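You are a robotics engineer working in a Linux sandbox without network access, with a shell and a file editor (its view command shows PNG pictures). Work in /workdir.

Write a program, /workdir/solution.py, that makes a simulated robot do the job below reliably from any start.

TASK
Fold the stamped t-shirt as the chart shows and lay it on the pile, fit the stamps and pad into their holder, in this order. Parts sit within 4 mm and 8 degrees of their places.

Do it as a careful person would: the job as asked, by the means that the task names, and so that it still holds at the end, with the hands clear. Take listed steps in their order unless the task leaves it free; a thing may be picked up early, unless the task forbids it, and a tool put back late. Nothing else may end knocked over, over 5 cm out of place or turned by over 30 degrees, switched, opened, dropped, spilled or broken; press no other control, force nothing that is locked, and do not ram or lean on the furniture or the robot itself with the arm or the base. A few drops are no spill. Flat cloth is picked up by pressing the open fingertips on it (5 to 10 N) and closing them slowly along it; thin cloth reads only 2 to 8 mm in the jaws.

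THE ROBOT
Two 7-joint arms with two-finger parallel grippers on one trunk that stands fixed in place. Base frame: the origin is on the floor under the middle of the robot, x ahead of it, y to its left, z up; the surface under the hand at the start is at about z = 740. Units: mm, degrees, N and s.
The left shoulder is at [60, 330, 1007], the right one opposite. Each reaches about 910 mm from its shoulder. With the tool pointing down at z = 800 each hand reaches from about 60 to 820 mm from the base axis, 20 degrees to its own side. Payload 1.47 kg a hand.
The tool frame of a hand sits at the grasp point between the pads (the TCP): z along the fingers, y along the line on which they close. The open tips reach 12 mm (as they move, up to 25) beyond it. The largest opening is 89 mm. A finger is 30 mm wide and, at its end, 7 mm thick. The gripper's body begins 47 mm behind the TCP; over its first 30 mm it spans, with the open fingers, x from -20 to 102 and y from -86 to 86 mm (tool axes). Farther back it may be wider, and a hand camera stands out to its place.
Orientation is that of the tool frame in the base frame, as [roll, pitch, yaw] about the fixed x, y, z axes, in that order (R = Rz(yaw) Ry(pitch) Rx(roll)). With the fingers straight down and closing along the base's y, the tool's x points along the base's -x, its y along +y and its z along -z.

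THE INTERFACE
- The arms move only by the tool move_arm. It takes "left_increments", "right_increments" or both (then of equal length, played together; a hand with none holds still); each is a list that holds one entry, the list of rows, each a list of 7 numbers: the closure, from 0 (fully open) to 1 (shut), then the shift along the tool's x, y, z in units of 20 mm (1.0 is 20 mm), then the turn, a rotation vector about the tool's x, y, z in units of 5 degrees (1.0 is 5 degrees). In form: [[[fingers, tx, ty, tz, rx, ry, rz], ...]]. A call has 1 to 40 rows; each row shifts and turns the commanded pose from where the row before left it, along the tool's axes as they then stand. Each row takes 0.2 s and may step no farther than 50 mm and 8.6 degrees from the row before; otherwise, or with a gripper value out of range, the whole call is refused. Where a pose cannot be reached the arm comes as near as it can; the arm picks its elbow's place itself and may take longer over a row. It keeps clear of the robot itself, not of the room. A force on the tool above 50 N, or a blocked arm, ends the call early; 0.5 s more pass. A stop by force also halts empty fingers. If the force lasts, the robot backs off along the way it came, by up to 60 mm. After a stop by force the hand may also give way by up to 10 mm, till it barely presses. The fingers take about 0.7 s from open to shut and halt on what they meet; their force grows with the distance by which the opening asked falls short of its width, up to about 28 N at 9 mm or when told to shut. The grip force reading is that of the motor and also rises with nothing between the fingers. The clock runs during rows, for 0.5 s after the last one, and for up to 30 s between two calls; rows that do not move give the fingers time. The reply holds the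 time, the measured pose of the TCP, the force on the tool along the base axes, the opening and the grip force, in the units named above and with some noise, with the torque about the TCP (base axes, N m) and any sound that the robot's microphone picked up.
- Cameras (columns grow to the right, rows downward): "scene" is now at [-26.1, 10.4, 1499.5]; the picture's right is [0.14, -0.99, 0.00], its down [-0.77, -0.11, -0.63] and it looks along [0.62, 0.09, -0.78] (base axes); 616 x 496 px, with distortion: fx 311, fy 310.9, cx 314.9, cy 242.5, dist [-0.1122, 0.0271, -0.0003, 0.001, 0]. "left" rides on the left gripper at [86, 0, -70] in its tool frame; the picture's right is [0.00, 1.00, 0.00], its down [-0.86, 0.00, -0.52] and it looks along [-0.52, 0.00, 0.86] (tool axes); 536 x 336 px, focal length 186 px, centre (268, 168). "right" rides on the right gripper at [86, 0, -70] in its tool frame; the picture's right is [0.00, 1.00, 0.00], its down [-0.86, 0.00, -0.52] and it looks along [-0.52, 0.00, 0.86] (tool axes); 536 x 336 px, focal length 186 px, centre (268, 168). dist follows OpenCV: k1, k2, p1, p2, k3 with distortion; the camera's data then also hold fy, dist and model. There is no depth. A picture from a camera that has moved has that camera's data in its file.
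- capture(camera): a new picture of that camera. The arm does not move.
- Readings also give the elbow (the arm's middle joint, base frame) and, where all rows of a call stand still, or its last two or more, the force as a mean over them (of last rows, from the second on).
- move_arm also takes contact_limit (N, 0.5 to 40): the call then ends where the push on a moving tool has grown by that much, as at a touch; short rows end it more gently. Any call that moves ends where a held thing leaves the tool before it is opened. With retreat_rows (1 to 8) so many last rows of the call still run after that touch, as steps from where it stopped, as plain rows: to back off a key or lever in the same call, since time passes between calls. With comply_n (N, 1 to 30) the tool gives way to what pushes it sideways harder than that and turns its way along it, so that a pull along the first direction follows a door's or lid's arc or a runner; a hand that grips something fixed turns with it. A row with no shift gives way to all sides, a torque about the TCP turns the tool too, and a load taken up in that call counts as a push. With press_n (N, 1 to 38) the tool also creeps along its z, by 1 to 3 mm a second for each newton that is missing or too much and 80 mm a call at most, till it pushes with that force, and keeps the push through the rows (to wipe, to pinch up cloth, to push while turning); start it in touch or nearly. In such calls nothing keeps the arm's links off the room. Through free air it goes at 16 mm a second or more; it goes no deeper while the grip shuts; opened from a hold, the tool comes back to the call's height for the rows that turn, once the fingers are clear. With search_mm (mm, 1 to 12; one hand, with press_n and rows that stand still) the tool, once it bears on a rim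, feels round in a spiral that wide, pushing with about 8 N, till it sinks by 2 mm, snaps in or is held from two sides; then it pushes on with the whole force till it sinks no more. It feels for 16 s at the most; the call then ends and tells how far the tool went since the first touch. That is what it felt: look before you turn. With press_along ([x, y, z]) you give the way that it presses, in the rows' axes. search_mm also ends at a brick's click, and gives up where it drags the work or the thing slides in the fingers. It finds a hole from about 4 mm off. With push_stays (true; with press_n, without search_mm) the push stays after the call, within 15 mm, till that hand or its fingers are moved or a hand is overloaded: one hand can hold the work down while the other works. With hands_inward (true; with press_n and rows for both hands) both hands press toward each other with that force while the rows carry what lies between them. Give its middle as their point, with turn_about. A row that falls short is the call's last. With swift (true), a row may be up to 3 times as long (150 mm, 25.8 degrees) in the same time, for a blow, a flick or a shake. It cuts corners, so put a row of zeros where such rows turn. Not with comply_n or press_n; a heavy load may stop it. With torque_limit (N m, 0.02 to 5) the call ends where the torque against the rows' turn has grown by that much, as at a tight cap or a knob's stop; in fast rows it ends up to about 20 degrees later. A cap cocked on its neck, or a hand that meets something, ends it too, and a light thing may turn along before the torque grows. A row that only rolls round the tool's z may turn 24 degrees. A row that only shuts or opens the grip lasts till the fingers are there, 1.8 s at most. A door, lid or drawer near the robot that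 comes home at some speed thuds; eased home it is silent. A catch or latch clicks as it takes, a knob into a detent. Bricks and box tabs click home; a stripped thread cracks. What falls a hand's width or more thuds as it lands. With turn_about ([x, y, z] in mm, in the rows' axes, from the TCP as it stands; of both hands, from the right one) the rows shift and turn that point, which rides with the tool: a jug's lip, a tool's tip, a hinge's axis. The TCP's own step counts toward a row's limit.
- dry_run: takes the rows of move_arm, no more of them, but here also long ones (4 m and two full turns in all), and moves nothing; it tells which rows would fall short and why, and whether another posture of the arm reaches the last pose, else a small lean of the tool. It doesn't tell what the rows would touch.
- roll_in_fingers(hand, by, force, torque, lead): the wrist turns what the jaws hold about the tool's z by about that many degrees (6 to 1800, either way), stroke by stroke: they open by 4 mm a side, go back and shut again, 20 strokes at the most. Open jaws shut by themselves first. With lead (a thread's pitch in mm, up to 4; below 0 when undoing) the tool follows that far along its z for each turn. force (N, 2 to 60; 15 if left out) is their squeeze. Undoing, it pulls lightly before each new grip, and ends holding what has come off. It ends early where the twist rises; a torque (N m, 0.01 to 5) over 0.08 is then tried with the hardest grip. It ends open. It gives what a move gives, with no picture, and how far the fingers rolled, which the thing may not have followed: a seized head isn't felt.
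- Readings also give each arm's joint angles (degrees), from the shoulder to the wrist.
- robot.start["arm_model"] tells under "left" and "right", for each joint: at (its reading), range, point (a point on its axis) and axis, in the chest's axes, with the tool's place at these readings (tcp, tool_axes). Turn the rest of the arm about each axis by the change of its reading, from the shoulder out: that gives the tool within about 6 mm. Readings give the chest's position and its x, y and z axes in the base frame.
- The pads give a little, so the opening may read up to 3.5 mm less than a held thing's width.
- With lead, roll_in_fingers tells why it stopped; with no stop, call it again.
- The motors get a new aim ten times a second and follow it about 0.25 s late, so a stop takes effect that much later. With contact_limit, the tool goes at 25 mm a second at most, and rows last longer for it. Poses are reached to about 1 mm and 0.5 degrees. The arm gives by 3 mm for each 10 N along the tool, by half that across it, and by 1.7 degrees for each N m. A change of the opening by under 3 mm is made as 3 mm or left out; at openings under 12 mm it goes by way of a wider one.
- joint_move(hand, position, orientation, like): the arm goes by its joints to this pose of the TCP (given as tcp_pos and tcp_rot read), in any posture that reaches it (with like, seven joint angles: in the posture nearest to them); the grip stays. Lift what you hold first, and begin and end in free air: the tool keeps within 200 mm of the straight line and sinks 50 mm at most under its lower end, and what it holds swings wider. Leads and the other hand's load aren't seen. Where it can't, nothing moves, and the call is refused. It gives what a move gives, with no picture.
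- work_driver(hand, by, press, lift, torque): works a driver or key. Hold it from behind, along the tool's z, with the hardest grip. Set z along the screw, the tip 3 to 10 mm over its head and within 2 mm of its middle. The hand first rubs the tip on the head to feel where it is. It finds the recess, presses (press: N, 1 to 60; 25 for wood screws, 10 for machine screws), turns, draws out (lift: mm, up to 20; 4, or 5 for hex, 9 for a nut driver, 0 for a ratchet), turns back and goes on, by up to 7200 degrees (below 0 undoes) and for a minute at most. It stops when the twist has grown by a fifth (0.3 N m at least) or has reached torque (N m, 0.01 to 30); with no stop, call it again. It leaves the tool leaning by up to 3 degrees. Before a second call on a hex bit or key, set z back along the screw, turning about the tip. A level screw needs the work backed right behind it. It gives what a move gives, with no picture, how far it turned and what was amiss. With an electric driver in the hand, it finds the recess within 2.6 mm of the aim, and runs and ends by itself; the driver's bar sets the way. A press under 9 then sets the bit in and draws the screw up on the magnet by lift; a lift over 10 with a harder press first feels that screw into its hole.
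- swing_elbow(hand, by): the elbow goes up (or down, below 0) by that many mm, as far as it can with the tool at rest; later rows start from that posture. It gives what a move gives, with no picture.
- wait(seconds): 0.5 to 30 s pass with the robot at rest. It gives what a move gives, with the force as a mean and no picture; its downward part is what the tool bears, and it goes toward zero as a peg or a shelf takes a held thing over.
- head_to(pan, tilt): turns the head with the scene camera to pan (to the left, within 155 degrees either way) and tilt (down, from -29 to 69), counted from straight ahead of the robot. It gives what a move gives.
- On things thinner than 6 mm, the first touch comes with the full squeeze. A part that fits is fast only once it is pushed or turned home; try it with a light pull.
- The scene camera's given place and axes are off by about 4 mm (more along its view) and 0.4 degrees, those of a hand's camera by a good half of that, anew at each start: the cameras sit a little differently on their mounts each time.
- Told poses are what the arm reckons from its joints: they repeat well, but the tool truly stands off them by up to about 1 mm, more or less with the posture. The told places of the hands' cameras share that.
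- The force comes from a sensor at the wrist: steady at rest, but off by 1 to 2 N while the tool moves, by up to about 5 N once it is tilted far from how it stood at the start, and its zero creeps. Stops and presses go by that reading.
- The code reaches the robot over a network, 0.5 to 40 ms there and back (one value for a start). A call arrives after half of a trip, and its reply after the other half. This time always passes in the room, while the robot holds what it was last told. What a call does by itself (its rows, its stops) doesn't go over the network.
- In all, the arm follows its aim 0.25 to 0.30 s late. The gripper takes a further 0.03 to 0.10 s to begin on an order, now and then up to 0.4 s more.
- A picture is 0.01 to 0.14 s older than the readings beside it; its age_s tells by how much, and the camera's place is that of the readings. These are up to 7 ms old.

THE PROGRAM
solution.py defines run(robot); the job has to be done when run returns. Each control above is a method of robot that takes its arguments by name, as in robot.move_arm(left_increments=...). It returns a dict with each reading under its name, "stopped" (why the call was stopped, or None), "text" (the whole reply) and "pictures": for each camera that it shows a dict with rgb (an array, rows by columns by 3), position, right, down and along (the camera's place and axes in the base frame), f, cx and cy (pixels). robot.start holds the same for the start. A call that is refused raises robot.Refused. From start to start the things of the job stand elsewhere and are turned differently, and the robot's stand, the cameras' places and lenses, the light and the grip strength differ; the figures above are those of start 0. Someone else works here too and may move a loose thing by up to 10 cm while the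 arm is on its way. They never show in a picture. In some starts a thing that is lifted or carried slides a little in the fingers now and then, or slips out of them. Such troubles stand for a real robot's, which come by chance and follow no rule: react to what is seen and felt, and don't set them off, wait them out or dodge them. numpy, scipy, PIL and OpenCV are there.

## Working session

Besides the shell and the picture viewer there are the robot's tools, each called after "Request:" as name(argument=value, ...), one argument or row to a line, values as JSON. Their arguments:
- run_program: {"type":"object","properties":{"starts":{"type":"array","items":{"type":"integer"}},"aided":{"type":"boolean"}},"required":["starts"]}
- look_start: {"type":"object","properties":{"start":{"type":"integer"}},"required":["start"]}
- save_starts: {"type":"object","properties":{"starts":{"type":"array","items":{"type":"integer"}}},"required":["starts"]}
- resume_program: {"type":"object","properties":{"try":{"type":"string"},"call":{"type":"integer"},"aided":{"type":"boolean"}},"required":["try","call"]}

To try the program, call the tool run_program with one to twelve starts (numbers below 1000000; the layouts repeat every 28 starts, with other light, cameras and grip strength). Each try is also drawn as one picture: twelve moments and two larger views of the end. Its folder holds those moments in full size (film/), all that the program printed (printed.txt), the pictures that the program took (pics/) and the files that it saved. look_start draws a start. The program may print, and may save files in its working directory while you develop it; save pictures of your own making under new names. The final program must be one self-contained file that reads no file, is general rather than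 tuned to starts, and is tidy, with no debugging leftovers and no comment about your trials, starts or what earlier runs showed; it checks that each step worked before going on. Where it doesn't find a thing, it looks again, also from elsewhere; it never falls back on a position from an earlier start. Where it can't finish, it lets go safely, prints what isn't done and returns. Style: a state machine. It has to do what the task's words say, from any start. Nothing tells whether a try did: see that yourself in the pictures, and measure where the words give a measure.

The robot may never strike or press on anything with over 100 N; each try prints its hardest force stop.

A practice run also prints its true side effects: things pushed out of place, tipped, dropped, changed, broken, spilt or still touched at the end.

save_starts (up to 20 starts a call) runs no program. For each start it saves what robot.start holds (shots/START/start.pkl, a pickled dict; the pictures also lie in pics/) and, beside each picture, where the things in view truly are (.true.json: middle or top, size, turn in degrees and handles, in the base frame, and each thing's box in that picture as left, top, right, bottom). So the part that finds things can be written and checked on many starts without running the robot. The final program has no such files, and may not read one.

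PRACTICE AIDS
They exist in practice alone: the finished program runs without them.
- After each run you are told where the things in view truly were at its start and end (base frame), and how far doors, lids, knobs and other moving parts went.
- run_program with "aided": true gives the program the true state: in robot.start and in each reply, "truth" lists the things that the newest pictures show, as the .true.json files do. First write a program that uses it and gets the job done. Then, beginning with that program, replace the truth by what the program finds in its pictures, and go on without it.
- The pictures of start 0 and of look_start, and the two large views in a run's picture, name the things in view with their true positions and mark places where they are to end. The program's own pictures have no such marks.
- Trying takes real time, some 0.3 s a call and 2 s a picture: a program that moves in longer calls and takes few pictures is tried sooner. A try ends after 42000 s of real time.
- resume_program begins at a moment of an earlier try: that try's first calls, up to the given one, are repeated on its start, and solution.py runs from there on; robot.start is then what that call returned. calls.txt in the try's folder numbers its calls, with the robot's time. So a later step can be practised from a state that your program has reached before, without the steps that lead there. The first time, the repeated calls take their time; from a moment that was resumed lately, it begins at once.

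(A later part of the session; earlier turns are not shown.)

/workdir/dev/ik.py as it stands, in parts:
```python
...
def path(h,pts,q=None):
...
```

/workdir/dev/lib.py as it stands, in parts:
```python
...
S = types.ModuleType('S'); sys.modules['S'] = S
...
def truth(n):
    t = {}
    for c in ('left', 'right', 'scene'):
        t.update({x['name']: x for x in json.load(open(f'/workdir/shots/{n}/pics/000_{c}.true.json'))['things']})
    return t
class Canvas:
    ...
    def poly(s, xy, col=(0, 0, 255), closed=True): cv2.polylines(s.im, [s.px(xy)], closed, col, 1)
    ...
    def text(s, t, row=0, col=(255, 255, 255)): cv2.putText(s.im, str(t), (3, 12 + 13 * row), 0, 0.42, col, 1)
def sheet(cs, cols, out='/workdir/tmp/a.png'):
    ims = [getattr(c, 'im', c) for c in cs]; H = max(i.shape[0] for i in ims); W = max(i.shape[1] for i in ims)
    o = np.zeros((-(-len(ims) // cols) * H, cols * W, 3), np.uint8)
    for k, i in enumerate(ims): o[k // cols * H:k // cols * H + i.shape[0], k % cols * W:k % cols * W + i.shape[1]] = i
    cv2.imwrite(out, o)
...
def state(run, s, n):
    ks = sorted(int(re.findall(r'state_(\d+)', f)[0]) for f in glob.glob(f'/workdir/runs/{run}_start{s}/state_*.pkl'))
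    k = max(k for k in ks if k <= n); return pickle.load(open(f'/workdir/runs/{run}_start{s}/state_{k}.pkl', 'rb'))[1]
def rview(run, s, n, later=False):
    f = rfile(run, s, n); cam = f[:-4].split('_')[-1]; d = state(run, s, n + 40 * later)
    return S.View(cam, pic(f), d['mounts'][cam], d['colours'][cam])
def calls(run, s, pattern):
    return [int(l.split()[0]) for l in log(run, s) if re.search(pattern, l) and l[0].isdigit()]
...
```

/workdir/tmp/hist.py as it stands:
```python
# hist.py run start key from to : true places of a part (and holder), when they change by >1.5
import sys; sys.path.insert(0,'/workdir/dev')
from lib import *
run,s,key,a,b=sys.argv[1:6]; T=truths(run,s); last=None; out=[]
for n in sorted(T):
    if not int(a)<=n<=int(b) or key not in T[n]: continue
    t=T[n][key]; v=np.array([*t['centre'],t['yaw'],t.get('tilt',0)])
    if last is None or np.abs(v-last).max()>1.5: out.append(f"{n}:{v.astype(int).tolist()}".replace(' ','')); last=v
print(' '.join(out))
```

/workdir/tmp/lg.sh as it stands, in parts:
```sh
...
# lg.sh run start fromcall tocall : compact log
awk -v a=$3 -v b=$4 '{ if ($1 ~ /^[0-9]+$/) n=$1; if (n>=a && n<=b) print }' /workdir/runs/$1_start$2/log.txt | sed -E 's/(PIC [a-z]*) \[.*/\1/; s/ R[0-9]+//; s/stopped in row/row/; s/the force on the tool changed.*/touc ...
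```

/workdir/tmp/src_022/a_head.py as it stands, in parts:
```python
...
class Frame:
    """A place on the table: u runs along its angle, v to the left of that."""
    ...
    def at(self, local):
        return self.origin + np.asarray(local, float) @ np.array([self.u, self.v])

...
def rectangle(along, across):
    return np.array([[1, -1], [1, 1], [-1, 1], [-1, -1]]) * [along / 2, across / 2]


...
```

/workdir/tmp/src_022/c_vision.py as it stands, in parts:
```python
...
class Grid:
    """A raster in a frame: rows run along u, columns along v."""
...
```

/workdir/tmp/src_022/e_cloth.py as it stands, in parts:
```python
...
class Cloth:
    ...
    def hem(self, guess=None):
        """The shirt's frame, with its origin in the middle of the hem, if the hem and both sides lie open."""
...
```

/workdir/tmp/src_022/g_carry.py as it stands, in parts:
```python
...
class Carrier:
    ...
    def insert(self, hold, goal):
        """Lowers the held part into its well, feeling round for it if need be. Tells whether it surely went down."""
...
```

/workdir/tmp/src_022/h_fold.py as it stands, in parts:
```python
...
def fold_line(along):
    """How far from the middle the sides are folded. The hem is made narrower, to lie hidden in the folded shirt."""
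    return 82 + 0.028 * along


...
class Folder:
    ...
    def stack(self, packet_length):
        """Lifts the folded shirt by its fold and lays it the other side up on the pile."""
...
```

```bash
cd /workdir && n=$(grep -n "fell short" runs/022_start400/log.txt | head -1 | cut -d: -f1); sed -n "$((n-16)),$((n+10))p" runs/022_start400/log.txt | sed -E 's/(PIC [a-z]*) \[.*/\1/; s/ R[0-9]+//' | cut -c1-260; grep "shove\|sight_pile" runs/022_start400/log.txt | cut -c1-200; grep survey runs/022_start400/log.txt | tail -1 | cut -c1-300
```

```text
221 lower<insert<carry<bring 2 t407 l[592, 177, 790] j[44, -35, 32] o69.9 F[0, 0, -1] 
222 lower<insert<carry<bring 5 t409 l[592, 176, 779] j[43, -36, 33] o69.9 F[-1, 0, 0] STOP stopped in row 5 (left hand): the force on the tool changed by as much as was asked; the c
  .. lower 1.2
223 grip<carry<bring<fit 1 t410 l[592, 176, 778] j[43, -36, 33] o78.1 F[-1, 0, 0] 
224 lift_off<carry<bring<fit 3 t411 l[591, 176, 814] j[46, -32, 31] o78.1 F[0, 0, -1] 
== FIT call 224 t 411
225 travel<close_view<sight_holder<check_wells 4 t413 l[514, 185, 923] j[63, -10, 17] o88.8 F[-1, 0, 0] 
226 close_view<sight_holder<check_wells<fit PIC left
  .. plan ('round(248.1,328.2,-2.0)', 'round(481.6,220.9,-6.7)', 'right', 180.0, 0)
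227 travel<rest<approach<carry 12 t417 l[171, 730, 903] j[18, 2, 8] o88.8 F[-1, 0, -1] 
228 travel<close_view<true_camera<approach 17 t421 r[282, 318, 868] j[40, -34, -80] o88.4 F[-1, 0, 0] 
229 close_view<true_camera<approach<carry PIC right
230 travel<close_view<true_camera<approach 13 t423 r[254, 328, 874] j[29, -24, 4] o88.4 F[0, 0, 0] 
  .. ['right hand out of reach, approached as far as the arm can: row 7 (row 7: the arm would meet the other arm; short by 5.0 mm and 14.0 degrees)']
231 travel<approach<carry<bring 12 t424 r[253, 340, 874] j[20, -17, 50] o58.5 F[0, 0, 0] 
  .. ['right hand out of reach, approached as far as the arm can: row 5 (row 5: the arm would meet the other arm; short by 4.0 mm and 17.0 degrees)']
!! TROUBLE the right hand fell short
232 let_go 1 t426 l[171, 731, 902] j[18, 2, 8] o88.8 F[0, 0, 0] r[253, 340, 874] j[20, -17, 50] o58.5 F[0, 0, 0] 
233 let_go 3 t427 l[170, 730, 902] j[17, 2, 8] o59.9 F[0, 0, 0] r[253, 340, 874] j[20, -17, 50] o58.5 F[0, 0, 0] 
== FIT call 233 t 427
234 travel<rest<close_view<sight_holder 19 t428 r[253, 340, 874] j[20, -17, 50] o58.5 F[0, 0, 0] 
  .. ['right hand out of reach, approached as far as the arm can: row 2 (row 2: the arm would meet the other arm; short by 3.0 mm and 0.0 degrees)']
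!! TROUBLE the right hand fell short
235 let_go 1 t429 l[170, 730, 902] j[17, 2, 8] o59.9 F[0, 0, 0] r[253, 340, 874] j[20, -17, 50] o58.5 F[0, 0, 0] 
236 let_go 3 t430 l[170, 730, 902] j[17, 2, 8] o59.9 F[0, 0, 0] r[253, 340, 874] j[20, -17, 50] o58.5 F[0, 0, 0] 
== FIT call 236 t 430
237 travel<rest<close_view<sight_holder 19 t431 r[253, 340, 874] j[20, -17, 50] o58.5 F[0, 0, 0] 
119 travel<rest<close_view<sight_pile 14 t221 R3374 l[172, 732, 906] j[-13, -1, 116] o29.6 F[0, 0, 0] 
120 travel<close_view<sight_pile<fetch_pile 9 t223 R3380 r[537, -527, 1038] j[25, -3, 92] o88.4 F[0, 0, 0] 
121 close_view<sight_pile<fetch_pile PIC right [[610, -19, 744], [598, 11, 744], [526, 25, 748], [527, -57, 759]] neck [618, -7, 742] top 780.0
  .. sight_pile pile(535.1,-523.6,-25.6)
127 travel<close_view<sight_pile<fetch_pile 6 t242 R3474 r[441, -223, 1038] j[20, 6, 84] o88.8 F[0, 0, -1] 
128 close_view<sight_pile<fetch_pile PIC right [[610, -19, 744], [598, 11, 744], [526, 25, 748], [527, -57, 759]] neck [618, -7, 742] top 780.0
  .. sight_pile pile(438.1,-219.1,-186.6)
141 travel<close_view<sight_pile<return_pile 3 t270 R4151 r[439, -222, 1038] j[11, 3, 86] o88.4 F[0, 0, 0] 
142 close_view<sight_pile<return_pile PIC right [[356, -250, 787], [381, -177, 797], [429, -183, 807], [395, -260, 794]] neck [335, -184, 783] top 818.0
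  .. sight_pile pile(437.7,-218.7,-186.3)
143 travel<shove<return_pile 20 t276 R4168 l[453, -80, 829] j[53, -30, -34] o88.8 F[0, 0, 0] r[422, -356, 829] j[-30, 14, -104] o88.4 F[0, 0, -1] 
144 shove<return_pile 3 t278 R4171 l[453, -81, 759] j[45, -36, -31] o88.8 F[-1, 0, 0] r[423, -357, 760] j[-28, 35, -122] o88.4 F[0, 0, 0] 
145 shove<return_pile 16 t281 R4280 l[341, -166, 759] j[20, -37, 60] o88.8 F[-3, 2, -1] r[535, -272, 760] j[-16, 19, -161] o88.8 F[3, -2, -1] 
146 shove<return_pile 8 t284 R4327 l[305, -175, 829] j[22, -29, 69] o88.8 F[0, 0, 0] r[569, -262, 829] j[-17, 13, -165] o88.4 F[0, 0, -1] 
  .. shove ([('left', 270, 180, 12), ('right', 450, 180, 12)], '(437.7,-218.7,-186.3)', '(437.7,-218.7,-108.0)')
147 rest<close_view<sight_pile<return_pile 3 t286 R4333 l[305, -47, 829] j[22, -21, 58] o88.8 F[0, 0, 0] 
148 travel<rest<close_view<sight_pile 14 t290 R4342 l[169, 731, 906] j[-41, -6, 43] o88.8 F[0, 0, 0] 
149 rest<close_view<sight_pile<return_pile joint_move t292 R4348 l[169, 731, 906] j[-4, 0, 38] o88.8 F[-1, 0, -1] 
150 travel<close_view<sight_pile<return_pile 6 t294 R4352 r[437, -216, 1039] j[-14, -4, -86] o88.4 F[0, 0, -1] 
151 close_view<sight_pile<return_pile PIC right [[452, -305, 787], [386, -266, 796], [400, -220, 807], [470, -268, 795]] neck [383, -312, 783] top 818.0
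  .. sight_pile pile(439.1,-219.5,-468.0)
152 travel<shove<return_pile 16 t299 R4365 l[489, -68, 831] j[49, -25, -53] o88.8 F[-1, 0, 0] r[391, -370, 828] j[-36, 6, -90] o88.4 F[0, 0, 0] 
153 shove<return_pile 3 t301 R4370 l[488, -71, 759] j[43, -29, -51] o88.8 F[0, 0, 0] r[390, -370, 759] j[-41, 36, -114] o88.4 F[0, 0, 0] 
154 shove<return_pile 16 t305 R4483 l[348, -127, 759] j[18, -30, 35] o88.8 F[-3, 1, 0] r[530, -311, 760] j[-27, 28, -156] o88.8 F[2, -2, 0] 
155 shove<return_pile 5 t307 R4501 l[328, -106, 830] j[25, -19, 28] o88.8 F[0, 0, 0] r[548, -332, 829] j[-32, 23, -153] o88.4 F[0, 0, -1] 
  .. shove ([('left', 180, 180, 12), ('right', 360, 180, 12)], '(439.1,-219.5,-468.0)', '(439.1,-219.5,-405.6)')
156 travel<rest<close_view<sight_pile 15 t311 R4511 l[173, 731, 904] j[-34, -5, 17] o88.8 F[-1, 0, 0] 
157 rest<close_view<sight_pile<return_pile joint_move t313 R4516 l[172, 731, 904] j[-5, -1, 14] o88.8 F[0, 0, 0] 
158 travel<close_view<sight_pile<return_pile 6 t315 R4520 r[438, -218, 1038] j[-21, -6, -84] o88.4 F[0, 0, 0] 
159 close_view<sight_pile<return_pile PIC right [[519, -243, 787], [456, -286, 795], [420, -254, 807], [494, -211, 794]] neck [496, -309, 783] top 818.0
  .. sight_pile pile(437.0,-218.5,-402.9)
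160 travel<shove<return_pile 7 t318 R4529 r[533, -116, 829] j[-18, 5, -25] o88.4 F[0, -1, 0] 
161 shove<return_pile 3 t319 R4532 r[531, -118, 759] j[-16, 6, -26] o88.4 F[1, 0, -1] 
162 shove<return_pile 15 t323 R4591 r[457, -197, 829] j[-20, -2, -25] o88.4 F[0, 0, -1] 
  .. shove ([('right', 90, 0, 12)], '(437.0,-218.5,-402.9)', '(362.1,-299.1,-402.9)')
163 travel<close_view<sight_pile<return_pile 6 t325 R4597 r[365, -296, 1038] j[-22, -13, -15] o88.4 F[0, 0, 0] 
164 close_view<sight_pile<return_pile PIC right [[446, -324, 786], [384, -367, 795], [348, -336, 807], [421, -292, 794]] neck [425, -390, 783] top 818.0
  .. sight_pile pile(361.4,-299.7,-403.1)
165 travel<shove<return_pile 10 t329 R4606 r[245, -191, 830] j[-21, -34, -67] o88.4 F[0, 0, 0] 
166 shove<return_pile 3 t330 R4611 r[247, -192, 759] j[-22, -46, -58] o88.4 F[0, 0, 0] 
167 shove<return_pile 16 t334 R4741 r[444, -396, 761] j[-33, -12, -136] o88.8 F[0, 0, 0] 
168 shove<return_pile 7 t336 R4788 r[434, -393, 830] j[-43, -31, -126] o88.4 F[0, -1, 0] 
  .. shove ([('right', 180, 0, 12)], '(361.4,-299.7,-43.1)', '(561.3,-489.8,-37.6)')
169 travel<close_view<sight_pile<return_pile 7 t338 R4793 r[564, -488, 1038] j[-47, 10, -97] o88.4 F[0, 0, 0] 
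170 close_view<sight_pile<return_pile PIC right [[644, -504, 786], [587, -553, 795], [548, -526, 807], [616, -475, 794]] neck [630, -572, 783] top 818.0
  .. sight_pile pile(558.9,-489.7,-396.6)
  .. survey ([204, 564, 459, 0], 'holder(534.5,184.3,-7.1)', 'pile(535.5,-524.0,-25.8)', ['hexagon(522.2,333.5,-22.1)', 'square(341.6,179.2,-27.7)', 'ink(341.9,322.4,12.4)', 'oblong(350.2,29.3,-44.4)', 'round(248.1,328.2,-2.0)'])
```

```bash
cd /workdir
cat tmp/t20.py; cat tmp/t13.py; python3 tmp/t20.py 022 398 402 403 405 409 417 413 416 404 400 396 | cut -c1-260; grep -c "left the tool" runs/0{14,17,22}_start*/log.txt | tr '\n' ' ' | sed 's/runs\///g; s/\/log.txt//g'; grep -h "left the tool" runs/0{14,17,22}_start*/log.txt | awk '{print $2}' | cut -d'<' -f1,2 | sort | uniq -c
```

```text
# t20.py run starts : shirt against the top slab, at INSPECT and at the end of RETURN_PILE; pile against home
import sys; sys.path.insert(0,'/workdir/dev')
from lib import *
run=sys.argv[1]; r=lambda x: np.round(x).astype(int).tolist()
for s in sys.argv[2:]:
    rows=[json.loads(l) for l in open(f'/workdir/runs/{run}_start{s}/truth.jsonl')]
    def at(n):
        sh=slabs=None
        for x in rows:
            if x['n']>n: break
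            sl=[t for t in x['things'] if t['name']=='folded t-shirt']
            if len(sl)==2: slabs=sorted(sl,key=lambda t:-t['centre'][2])
            sh=next((t for t in x['things'] if t['name']=='stamped t-shirt'),sh)
        return sh,slabs
    F=lambda t:S.Frame(np.array(t['centre'][:2]),t['yaw']+90)
    ins=calls(run,s,'inspect.* PIC'); ret=calls(run,s,'return_pile.* PIC')
    if not ins: continue
    home=at(calls(run,s,'survey_pile.* PIC')[-1])[1]
    for n in ins[-1:]+ret[-1:]:
        sh,sl=at(n); f=F(sl[0]); c=f.local(np.array(sh['corners'])[:,:2]); c=c[np.lexsort((c[:,1]>0,c[:,0]>0))]
        print(s,n,'mid',r(f.local(sh['centre'][:2])),'corners',*r(c),'neck',r(f.local(sh['neck'][:2])),int(sh['neck'][2]),'top',int(sh['top_z']),'low slab',r(f.local(sl[1]['centre'][:2])),r(S.wrap(F(sl[1]).angle-f.angle)),
              *(['HOME',r(F(home[0]).local(f.origin)),r(S.wrap(f.angle-F(home[0]).angle))] if n!=ins[-1] else []))
# t13.py run cell pattern#k,... starts : rectified views in the hem's frame
import sys; sys.path.insert(0,'/workdir/dev')
from lib import *
run=sys.argv[1]; cell=float(sys.argv[2]); cs=[]
for pat in sys.argv[3].split(','):
  for s in sys.argv[4:]:
    try: n=calls(run,s,pat.split('#')[0]+'.* PIC ')[int(pat.split('#')[1])]
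    except IndexError: cs.append(np.zeros((2,2,3),np.uint8)); continue
    v=rview(run,s,n); d=state(run,s,n); hem=S.Frame(*d['hem']) if d['hem'] else S.Frame(np.array([d['table'][0],d['lane']]))
    cv=Canvas(v,S.Grid((-30,-230),(470,230),cell,hem),745); cv.text(f'{s}:{n}',0,(0,0,255)); cs.append(cv)
sheet(cs,len(sys.argv)-4)
398 174 mid [-10, 5] corners [-101, -81] [-108, 83] [113, -72] [89, 102] neck [108, 15] 784 top 816 low slab [11, -1] -3
398 209 mid [-10, 5] corners [-102, -81] [-109, 85] [113, -76] [90, 100] neck [108, 13] 783 top 816 low slab [4, 6] -4 HOME [-2, -4] 1
402 174 mid [-10, -1] corners [-112, -81] [-108, 81] [101, -94] [116, 75] neck [114, -5] 783 top 817 low slab [11, -2] -2
402 210 mid [-9, -1] corners [-114, -80] [-105, 85] [101, -97] [118, 72] neck [116, -7] 782 top 816 low slab [4, 4] -4 HOME [-4, 1] 3
403 167 mid [-10, -2] corners [-107, -77] [-108, 78] [101, -97] [108, 70] neck [108, -17] 783 top 818 low slab [13, -1] -2
403 198 mid [-9, -1] corners [-109, -77] [-106, 81] [100, -99] [112, 68] neck [110, -20] 783 top 818 low slab [9, 2] -3 HOME [-4, 0] 2
405 162 mid [-5, 3] corners [-103, -81] [-106, 80] [118, -76] [109, 93] neck [118, 13] 779 top 817 low slab [21, -1] -3
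405 193 mid [-3, 4] corners [-102, -82] [-106, 79] [121, -73] [109, 95] neck [119, 15] 776 top 817 low slab [10, 3] -3 HOME [-7, 2] 0
409 184 mid [-18, 7] corners [-111, -75] [-113, 82] [105, -72] [94, 99] neck [105, 8] 783 top 821 low slab [15, 5] -3
409 221 mid [-19, 7] corners [-114, -75] [-114, 85] [104, -74] [95, 97] neck [105, 6] 783 top 816 low slab [9, 6] -3 HOME [-3, 3] 2
417 235 mid [-12, 3] corners [-106, -79] [-106, 87] [109, -78] [103, 91] neck [110, 11] 783 top 818 low slab [11, 1] -3
417 266 mid [-12, 3] corners [-105, -81] [-109, 89] [111, -78] [106, 91] neck [113, 11] 783 top 815 low slab [8, 0] -3 HOME [-4, 3] 2
413 148 mid [-15, 7] corners [-97, -84] [-96, 86] [104, -69] [103, 69] neck [98, 0] 784 top 820 low slab [11, -3] -3
413 187 mid [-15, 7] corners [-99, -84] [-105, 81] [103, -70] [104, 68] neck [99, 0] 785 top 821 low slab [7, -5] -2 HOME [-6, -1] 11
416 256 mid [-7, 2] corners [-91, -80] [-103, 79] [110, -81] [108, 83] neck [110, -3] 783 top 820 low slab [13, 7] -2
416 287 mid [-6, 4] corners [-97, -77] [-103, 84] [111, -80] [110, 83] neck [111, -2] 783 top 820 low slab [7, 0] -2 HOME [11, 1] -13
404 159 mid [-23, -1] corners [-94, -74] [-112, 69] [104, -95] [111, 81] neck [116, -15] 781 top 828 low slab [10, 3] -3
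404 193 mid [-22, 0] corners [-93, -77] [-120, 65] [107, -93] [112, 84] neck [118, -13] 780 top 828 low slab [10, 9] -3 HOME [-2, 3] 1
400 140 mid [-10, -1] corners [-112, -76] [-105, 84] [96, -98] [110, 69] neck [107, -20] 783 top 818 low slab [13, -4] -2
400 170 mid [-10, 0] corners [-112, -76] [-104, 86] [96, -98] [110, 69] neck [109, -20] 783 top 818 low slab [3, 3] -3 HOME [3, 42] -10
396 217 mid [-13, -2] corners [-110, -70] [-105, 79] [107, -88] [118, 61] neck [113, -9] 783 top 821 low slab [10, 0] -3
396 249 mid [-12, -2] corners [-110, -72] [-105, 80] [109, -88] [119, 62] neck [116, -8] 783 top 821 low slab [6, -7] -3 HOME [-4, 6] 2
014_start336:0 014_start337:0 014_start338:2 014_start339:0 014_start341:0 014_start350:0 014_start354:0 014_start360:0 014_start362:0 017_start364:2 017_start367:0 017_start368:0 017_start371:0 017_start372:0 017_start373:2 017_start376:0 017_start379:0 017_start383:0 017_start385:0 017_start387:0 017_start391:0 022_start396:0 022_start398:2 022_start400:0 022_start402:0 022_start403:0 022_start404:0 022_start405:0 022_start409:8 022_start413:0 022_start414:0 022_start416:2 022_start417:10      14 TROUBLE
      2 carry<bring
      1 carry<set_aside
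      1 grip<carry
      1 lower<carry
      1 lower<insert
      8 skim<carry
```

```bash
cd /workdir && cat > tmp/t21.py <<'E'
# t21.py run cell cols pattern#k starts : the stack in the frame of the top slab (true, or believed if unaided), collar up
import sys; sys.path.insert(0,'/workdir/dev')
from lib import *
run=sys.argv[1]; cell=float(sys.argv[2]); cols=int(sys.argv[3]); cs=[]
for pat in sys.argv[4].split(','):
  for s in sys.argv[5:]:
    try: n=calls(run,s,pat.split('#')[0]+'.* PIC ')[int(pat.split('#')[1])]
    except IndexError: continue
    f=None
    if os.path.exists(f'/workdir/runs/{run}_start{s}/truth.jsonl'):
      for l in open(f'/workdir/runs/{run}_start{s}/truth.jsonl'):
        x=json.loads(l)
        if x['n']>n: break
        sl=[t for t in x['things'] if t['name']=='folded t-shirt']
        if len(sl)==2: t=max(sl,key=lambda t:t['centre'][2]); f=S.Frame(np.array(t['centre'][:2]),t['yaw']+90)
    if f is None: p=state(run,s,n+1)['pile']; f=S.Frame(p[1],p[2])
    cv=Canvas(rview(run,s,n),S.Grid((-155,-135),(155,135),cell,f),795); cv.poly(f.at(S.rectangle(229,189)),(255,0,0)); cv.text(f'{s}:{n}',0,(0,0,255)); cs.append(cv)
sheet(cs,cols)
E
python3 tmp/t21.py 022 0.85 4 'inspect#-1' 398 402 403 405 409 417 413 416 404 400 396
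```

```text
(no output)
```

View /workdir/tmp/a.png

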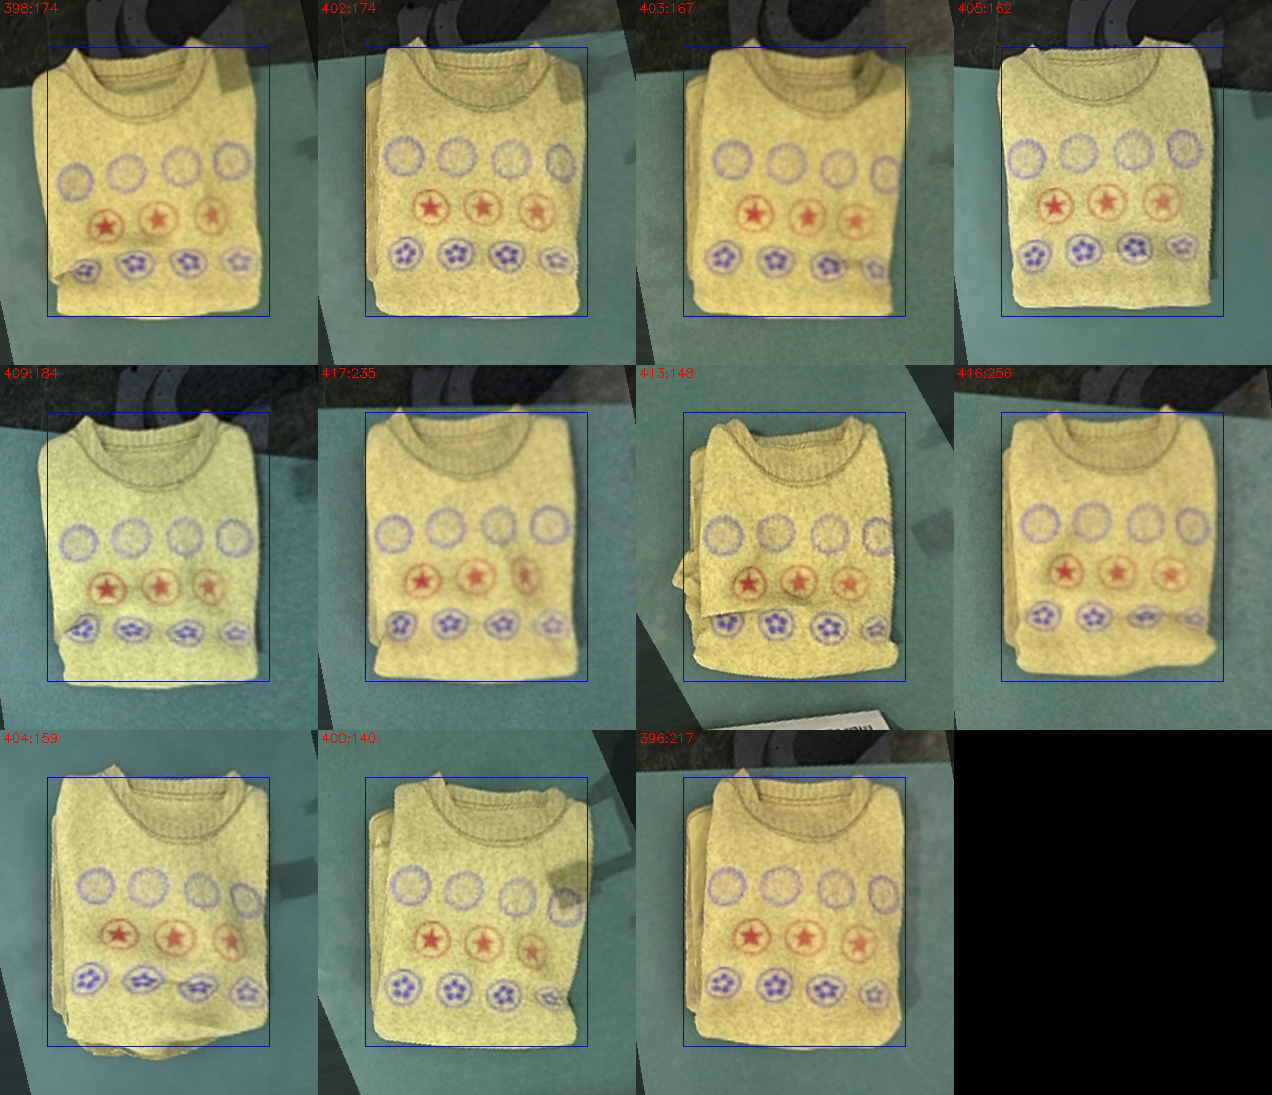

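```bash
cd /workdir && python3 - <<'E'
import sys; sys.path.insert(0,'/workdir/dev')
from lib import *
cs=[]
for s in ('413','404','400'):
    ns=calls('022',s,'flatten.* PIC')[-1:]+calls('022',s,'fold_sides.* PIC')[1:3]+calls('022',s,'look_closely<stack.* PIC')[-1:]
    print(s,ns,len(calls('022',s,'fold_sides.* PIC')))
    for n in ns:
        v=rview('022',s,n); d=state('022',s,n+3); hem=S.Frame(*d['hem'])
        cv=Canvas(v,S.Grid((-30,-235),(470,235),1.45,hem),748); cv.text(f'{s}:{n}',0,(0,0,255))
        for sd in (1,-1): cv.poly(hem.at([(0,sd*S.fold_line(0)),(430,sd*S.fold_line(430))]),(255,0,0),False)
        cs.append(cv)
sheet(cs,4)
E
```

```text
413 [97, 108, 116, 138] 3
404 [109, 119, 128, 148] 3
400 [94, 103, 111, 130] 3
```

View /workdir/tmp/a.png

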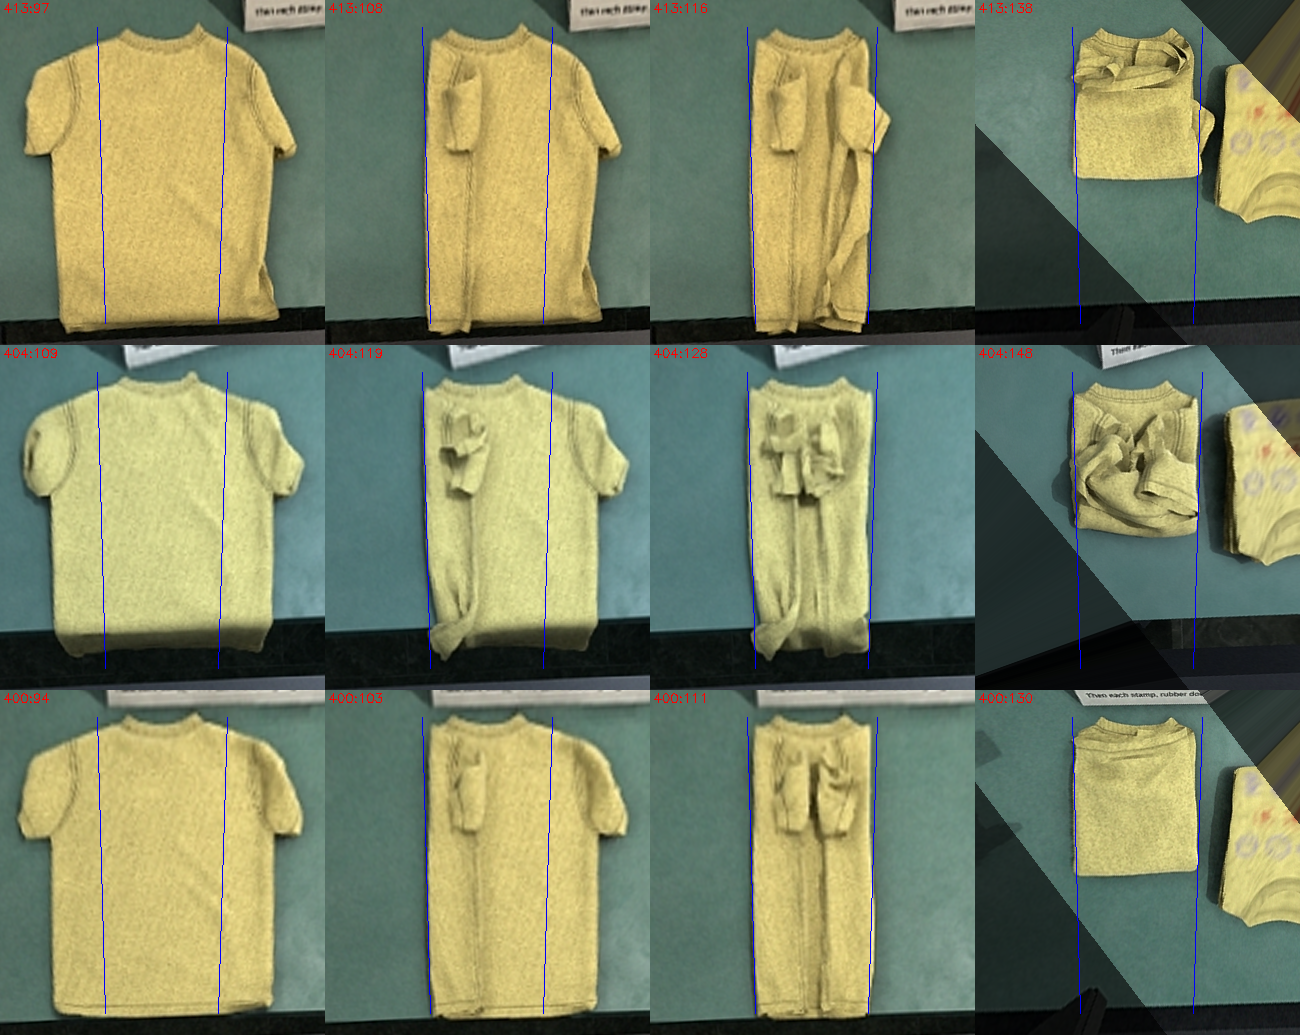

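```bash
cd /workdir && grep -H "^!! TROUBLE" runs/0{13,14,17,22}_start*/log.txt | sed -E 's/runs\///; s/\/log.txt:!! TROUBLE//; s/_start/:/; s/stopped in row [0-9]+ //; s/; the comm.*//' | cut -c1-100 | awk '{k=$1; $1=""; a[$0]=a[$0] " " k; c[$0]++} END {for (x in a) print c[x] ":" x " <-" substr(a[x],1,70)}' | sort -rn | head -30; cat tmp/t12.py | head -30; cat dev/ed.py; cat dev/mkresume.py
```

```text
40: the right hand fell short <- 013:80 013:80 013:80 013:80 013:80 013:80 013:80 013:80 013:80 013:80
35: the holder was lost from sight <- 013:70 013:70 013:70 013:70 013:70 013:70 013:70 013:70 013:70 013:70
17: (left hand): the held thing left the tool <- 013:70 013:76 013:76 014:338 017:364 017:373 022:398 022:409 022:409 
15: there is no free place for the holder <- 013:80 013:80 013:80 013:80 013:80 013:80 013:80 013:80 013:80 017:36
14: the ink pad is not where it was <- 014:360 014:360 014:360 017:371 017:391 017:391 017:391 017:391 017:3
13: the fingers missed the pile <- 014:341 014:354 014:354 014:354 014:354 014:354 014:354 014:362 014:3
11: the left hand fell short <- 014:339 014:339 014:339 014:339 014:339 014:339 014:339 014:339 014:3
11: a pinch missed the cloth <- 014:337 014:341 014:341 014:350 014:350 014:350 014:354 014:360 014:3
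10: there is no free place for the round stamp <- 013:59 013:59 013:59 013:59 013:59 013:59 013:59 013:59 013:59 013:59
6: (right hand): the held thing left the tool <- 013:60 013:60 013:63 013:63 013:63 013:68
3: the round stamp is not in its well <- 013:76 013:76 013:76
3: the oblong stamp is not where it was <- 013:76 017:391 017:391
3: the ink pad is not squarely in the fingers <- 013:68 017:371 017:376
3: the hexagon stamp did not go down into its well <- 013:60 013:76 013:76
2: the square stamp is not squarely in the fingers <- 013:76 014:350
2: the round stamp is not where it was <- 013:76 013:76
2: the ink pad is not in its well <- 013:76 013:76
2: the ink pad did not go down into its well <- 013:59 013:77
2: the hexagon stamp is not squarely in the fingers <- 014:360 014:362
2: (left hand): the force on the tool changed by as much as was asked <- 022:404 022:404
1: the hexagon stamp is not in its well <- 013:76
1: move_arm was refused: the controller broke the call off; the robot may have moved <- 014:362
1: (right hand): the force on the tool passed its limit at 50 N (the readings are from after th <- 017:368
1: (left hand): the force on the tool passed its limit at 50 N (the readings are from after the <- 013:68
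import sys; sys.path.insert(0,'/workdir/dev')
from lib import *
import types
L=pickle.load(open('/workdir/tmp/layouts.pkl','rb'))
for n,d in sorted(L.items()):
    t=d['table']; sc=S.Scene(None,None); sc.table=S.Table(t[0],t[1],t[2],S.Frame(*t[3]),t[4],None)
    home=S.Frame(*d['pile']); sc.pile=S.Item(S.PILE,home); sc.lane=sc.best_lane()
    st=S.Frame(np.array([max(t[0]+115,440),sc.lane-215]),180.0)
    sl=S.Slider(None,sc); out=[]
    try:
        ps=sl.drawing(st); gap=min(sc.table.chart_gap(S.raised(S.Frame(p.point[:2],home.angle+p.yaw-ps[0].yaw).at(S.PILE.outline),740)) for a,b in zip(ps,ps[1:]) for s in np.linspace(0,1,12) for p in [a.toward(b,s)])
        out.append(f'draw{ps[-1].yaw-ps[0].yaw:.0f} gap{gap:.0f}')
    except S.Trouble as e: out.append(str(e))
    sc.pile=S.Item(S.PILE,st)
    def shove(p,f): out.append(f"{'+'.join(f'{x.hand[0]}{x.side%360}' +'f'*(x.flip>0)+'L'*(x.lean>20) for x in p.values())}>{f[-1].origin[0]:.0f},{f[-1].origin[1]:.0f},{S.wrap(f[-1].angle):.0f}"); sc.pile=S.Item(S.PILE,f[-1].shifted((0,0),-4*np.sign(f[-1].angle-f[0].angle)*(len(p)>1)))
    tm=0
    for k in range(9):
        t0=time.time(); s=sl.next_stroke(home); tm=max(tm,time.time()-t0)
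        if not s: break
        shove(*s)
    p=sc.pile.frame
    print(n,'lane',round(sc.lane),'room',round(sc.table.room_for_shirt(sc.lane)-t[0]),st.origin.round(),*out,'ERR',round(S.length(p.origin-home.origin)),round(S.wrap(p.angle-home.angle)),round(tm,1))
def sub(p, old, new):
    p='/workdir/src/'+p; s=open(p).read(); assert s.count(old)==1,(p,old,s.count(old)); open(p,'w').write(s.replace(old,new))
def cut(p, a, b):
    s=open('/workdir/src/'+p).read(); i=s.index(a); return s[i:s.index(b,i+1)] if b else s[i:]
def swap(p, a, b, new): sub(p, cut(p,a,b), new)
# mkresume.py run:start:call[:statecall] ... -> tmp/resume.py (states keyed by robot time)
import sys, zlib, base64
out={}
for a in sys.argv[1:]:
    f=a.split(':'); d=f'/workdir/runs/{f[0]}_start{f[1]}/'
    t=float([l for l in open(d+'calls.txt') if l.split()[0]==f[2]][0].split()[1])
    out[t]=base64.b64encode(zlib.compress(open(d+f'state_{f[-1]}.pkl','rb').read(),9)).decode()
open('/workdir/tmp/resume.py','w').write('\nRESUME = %r\n'%out); print({k:len(v) for k,v in out.items()})
```

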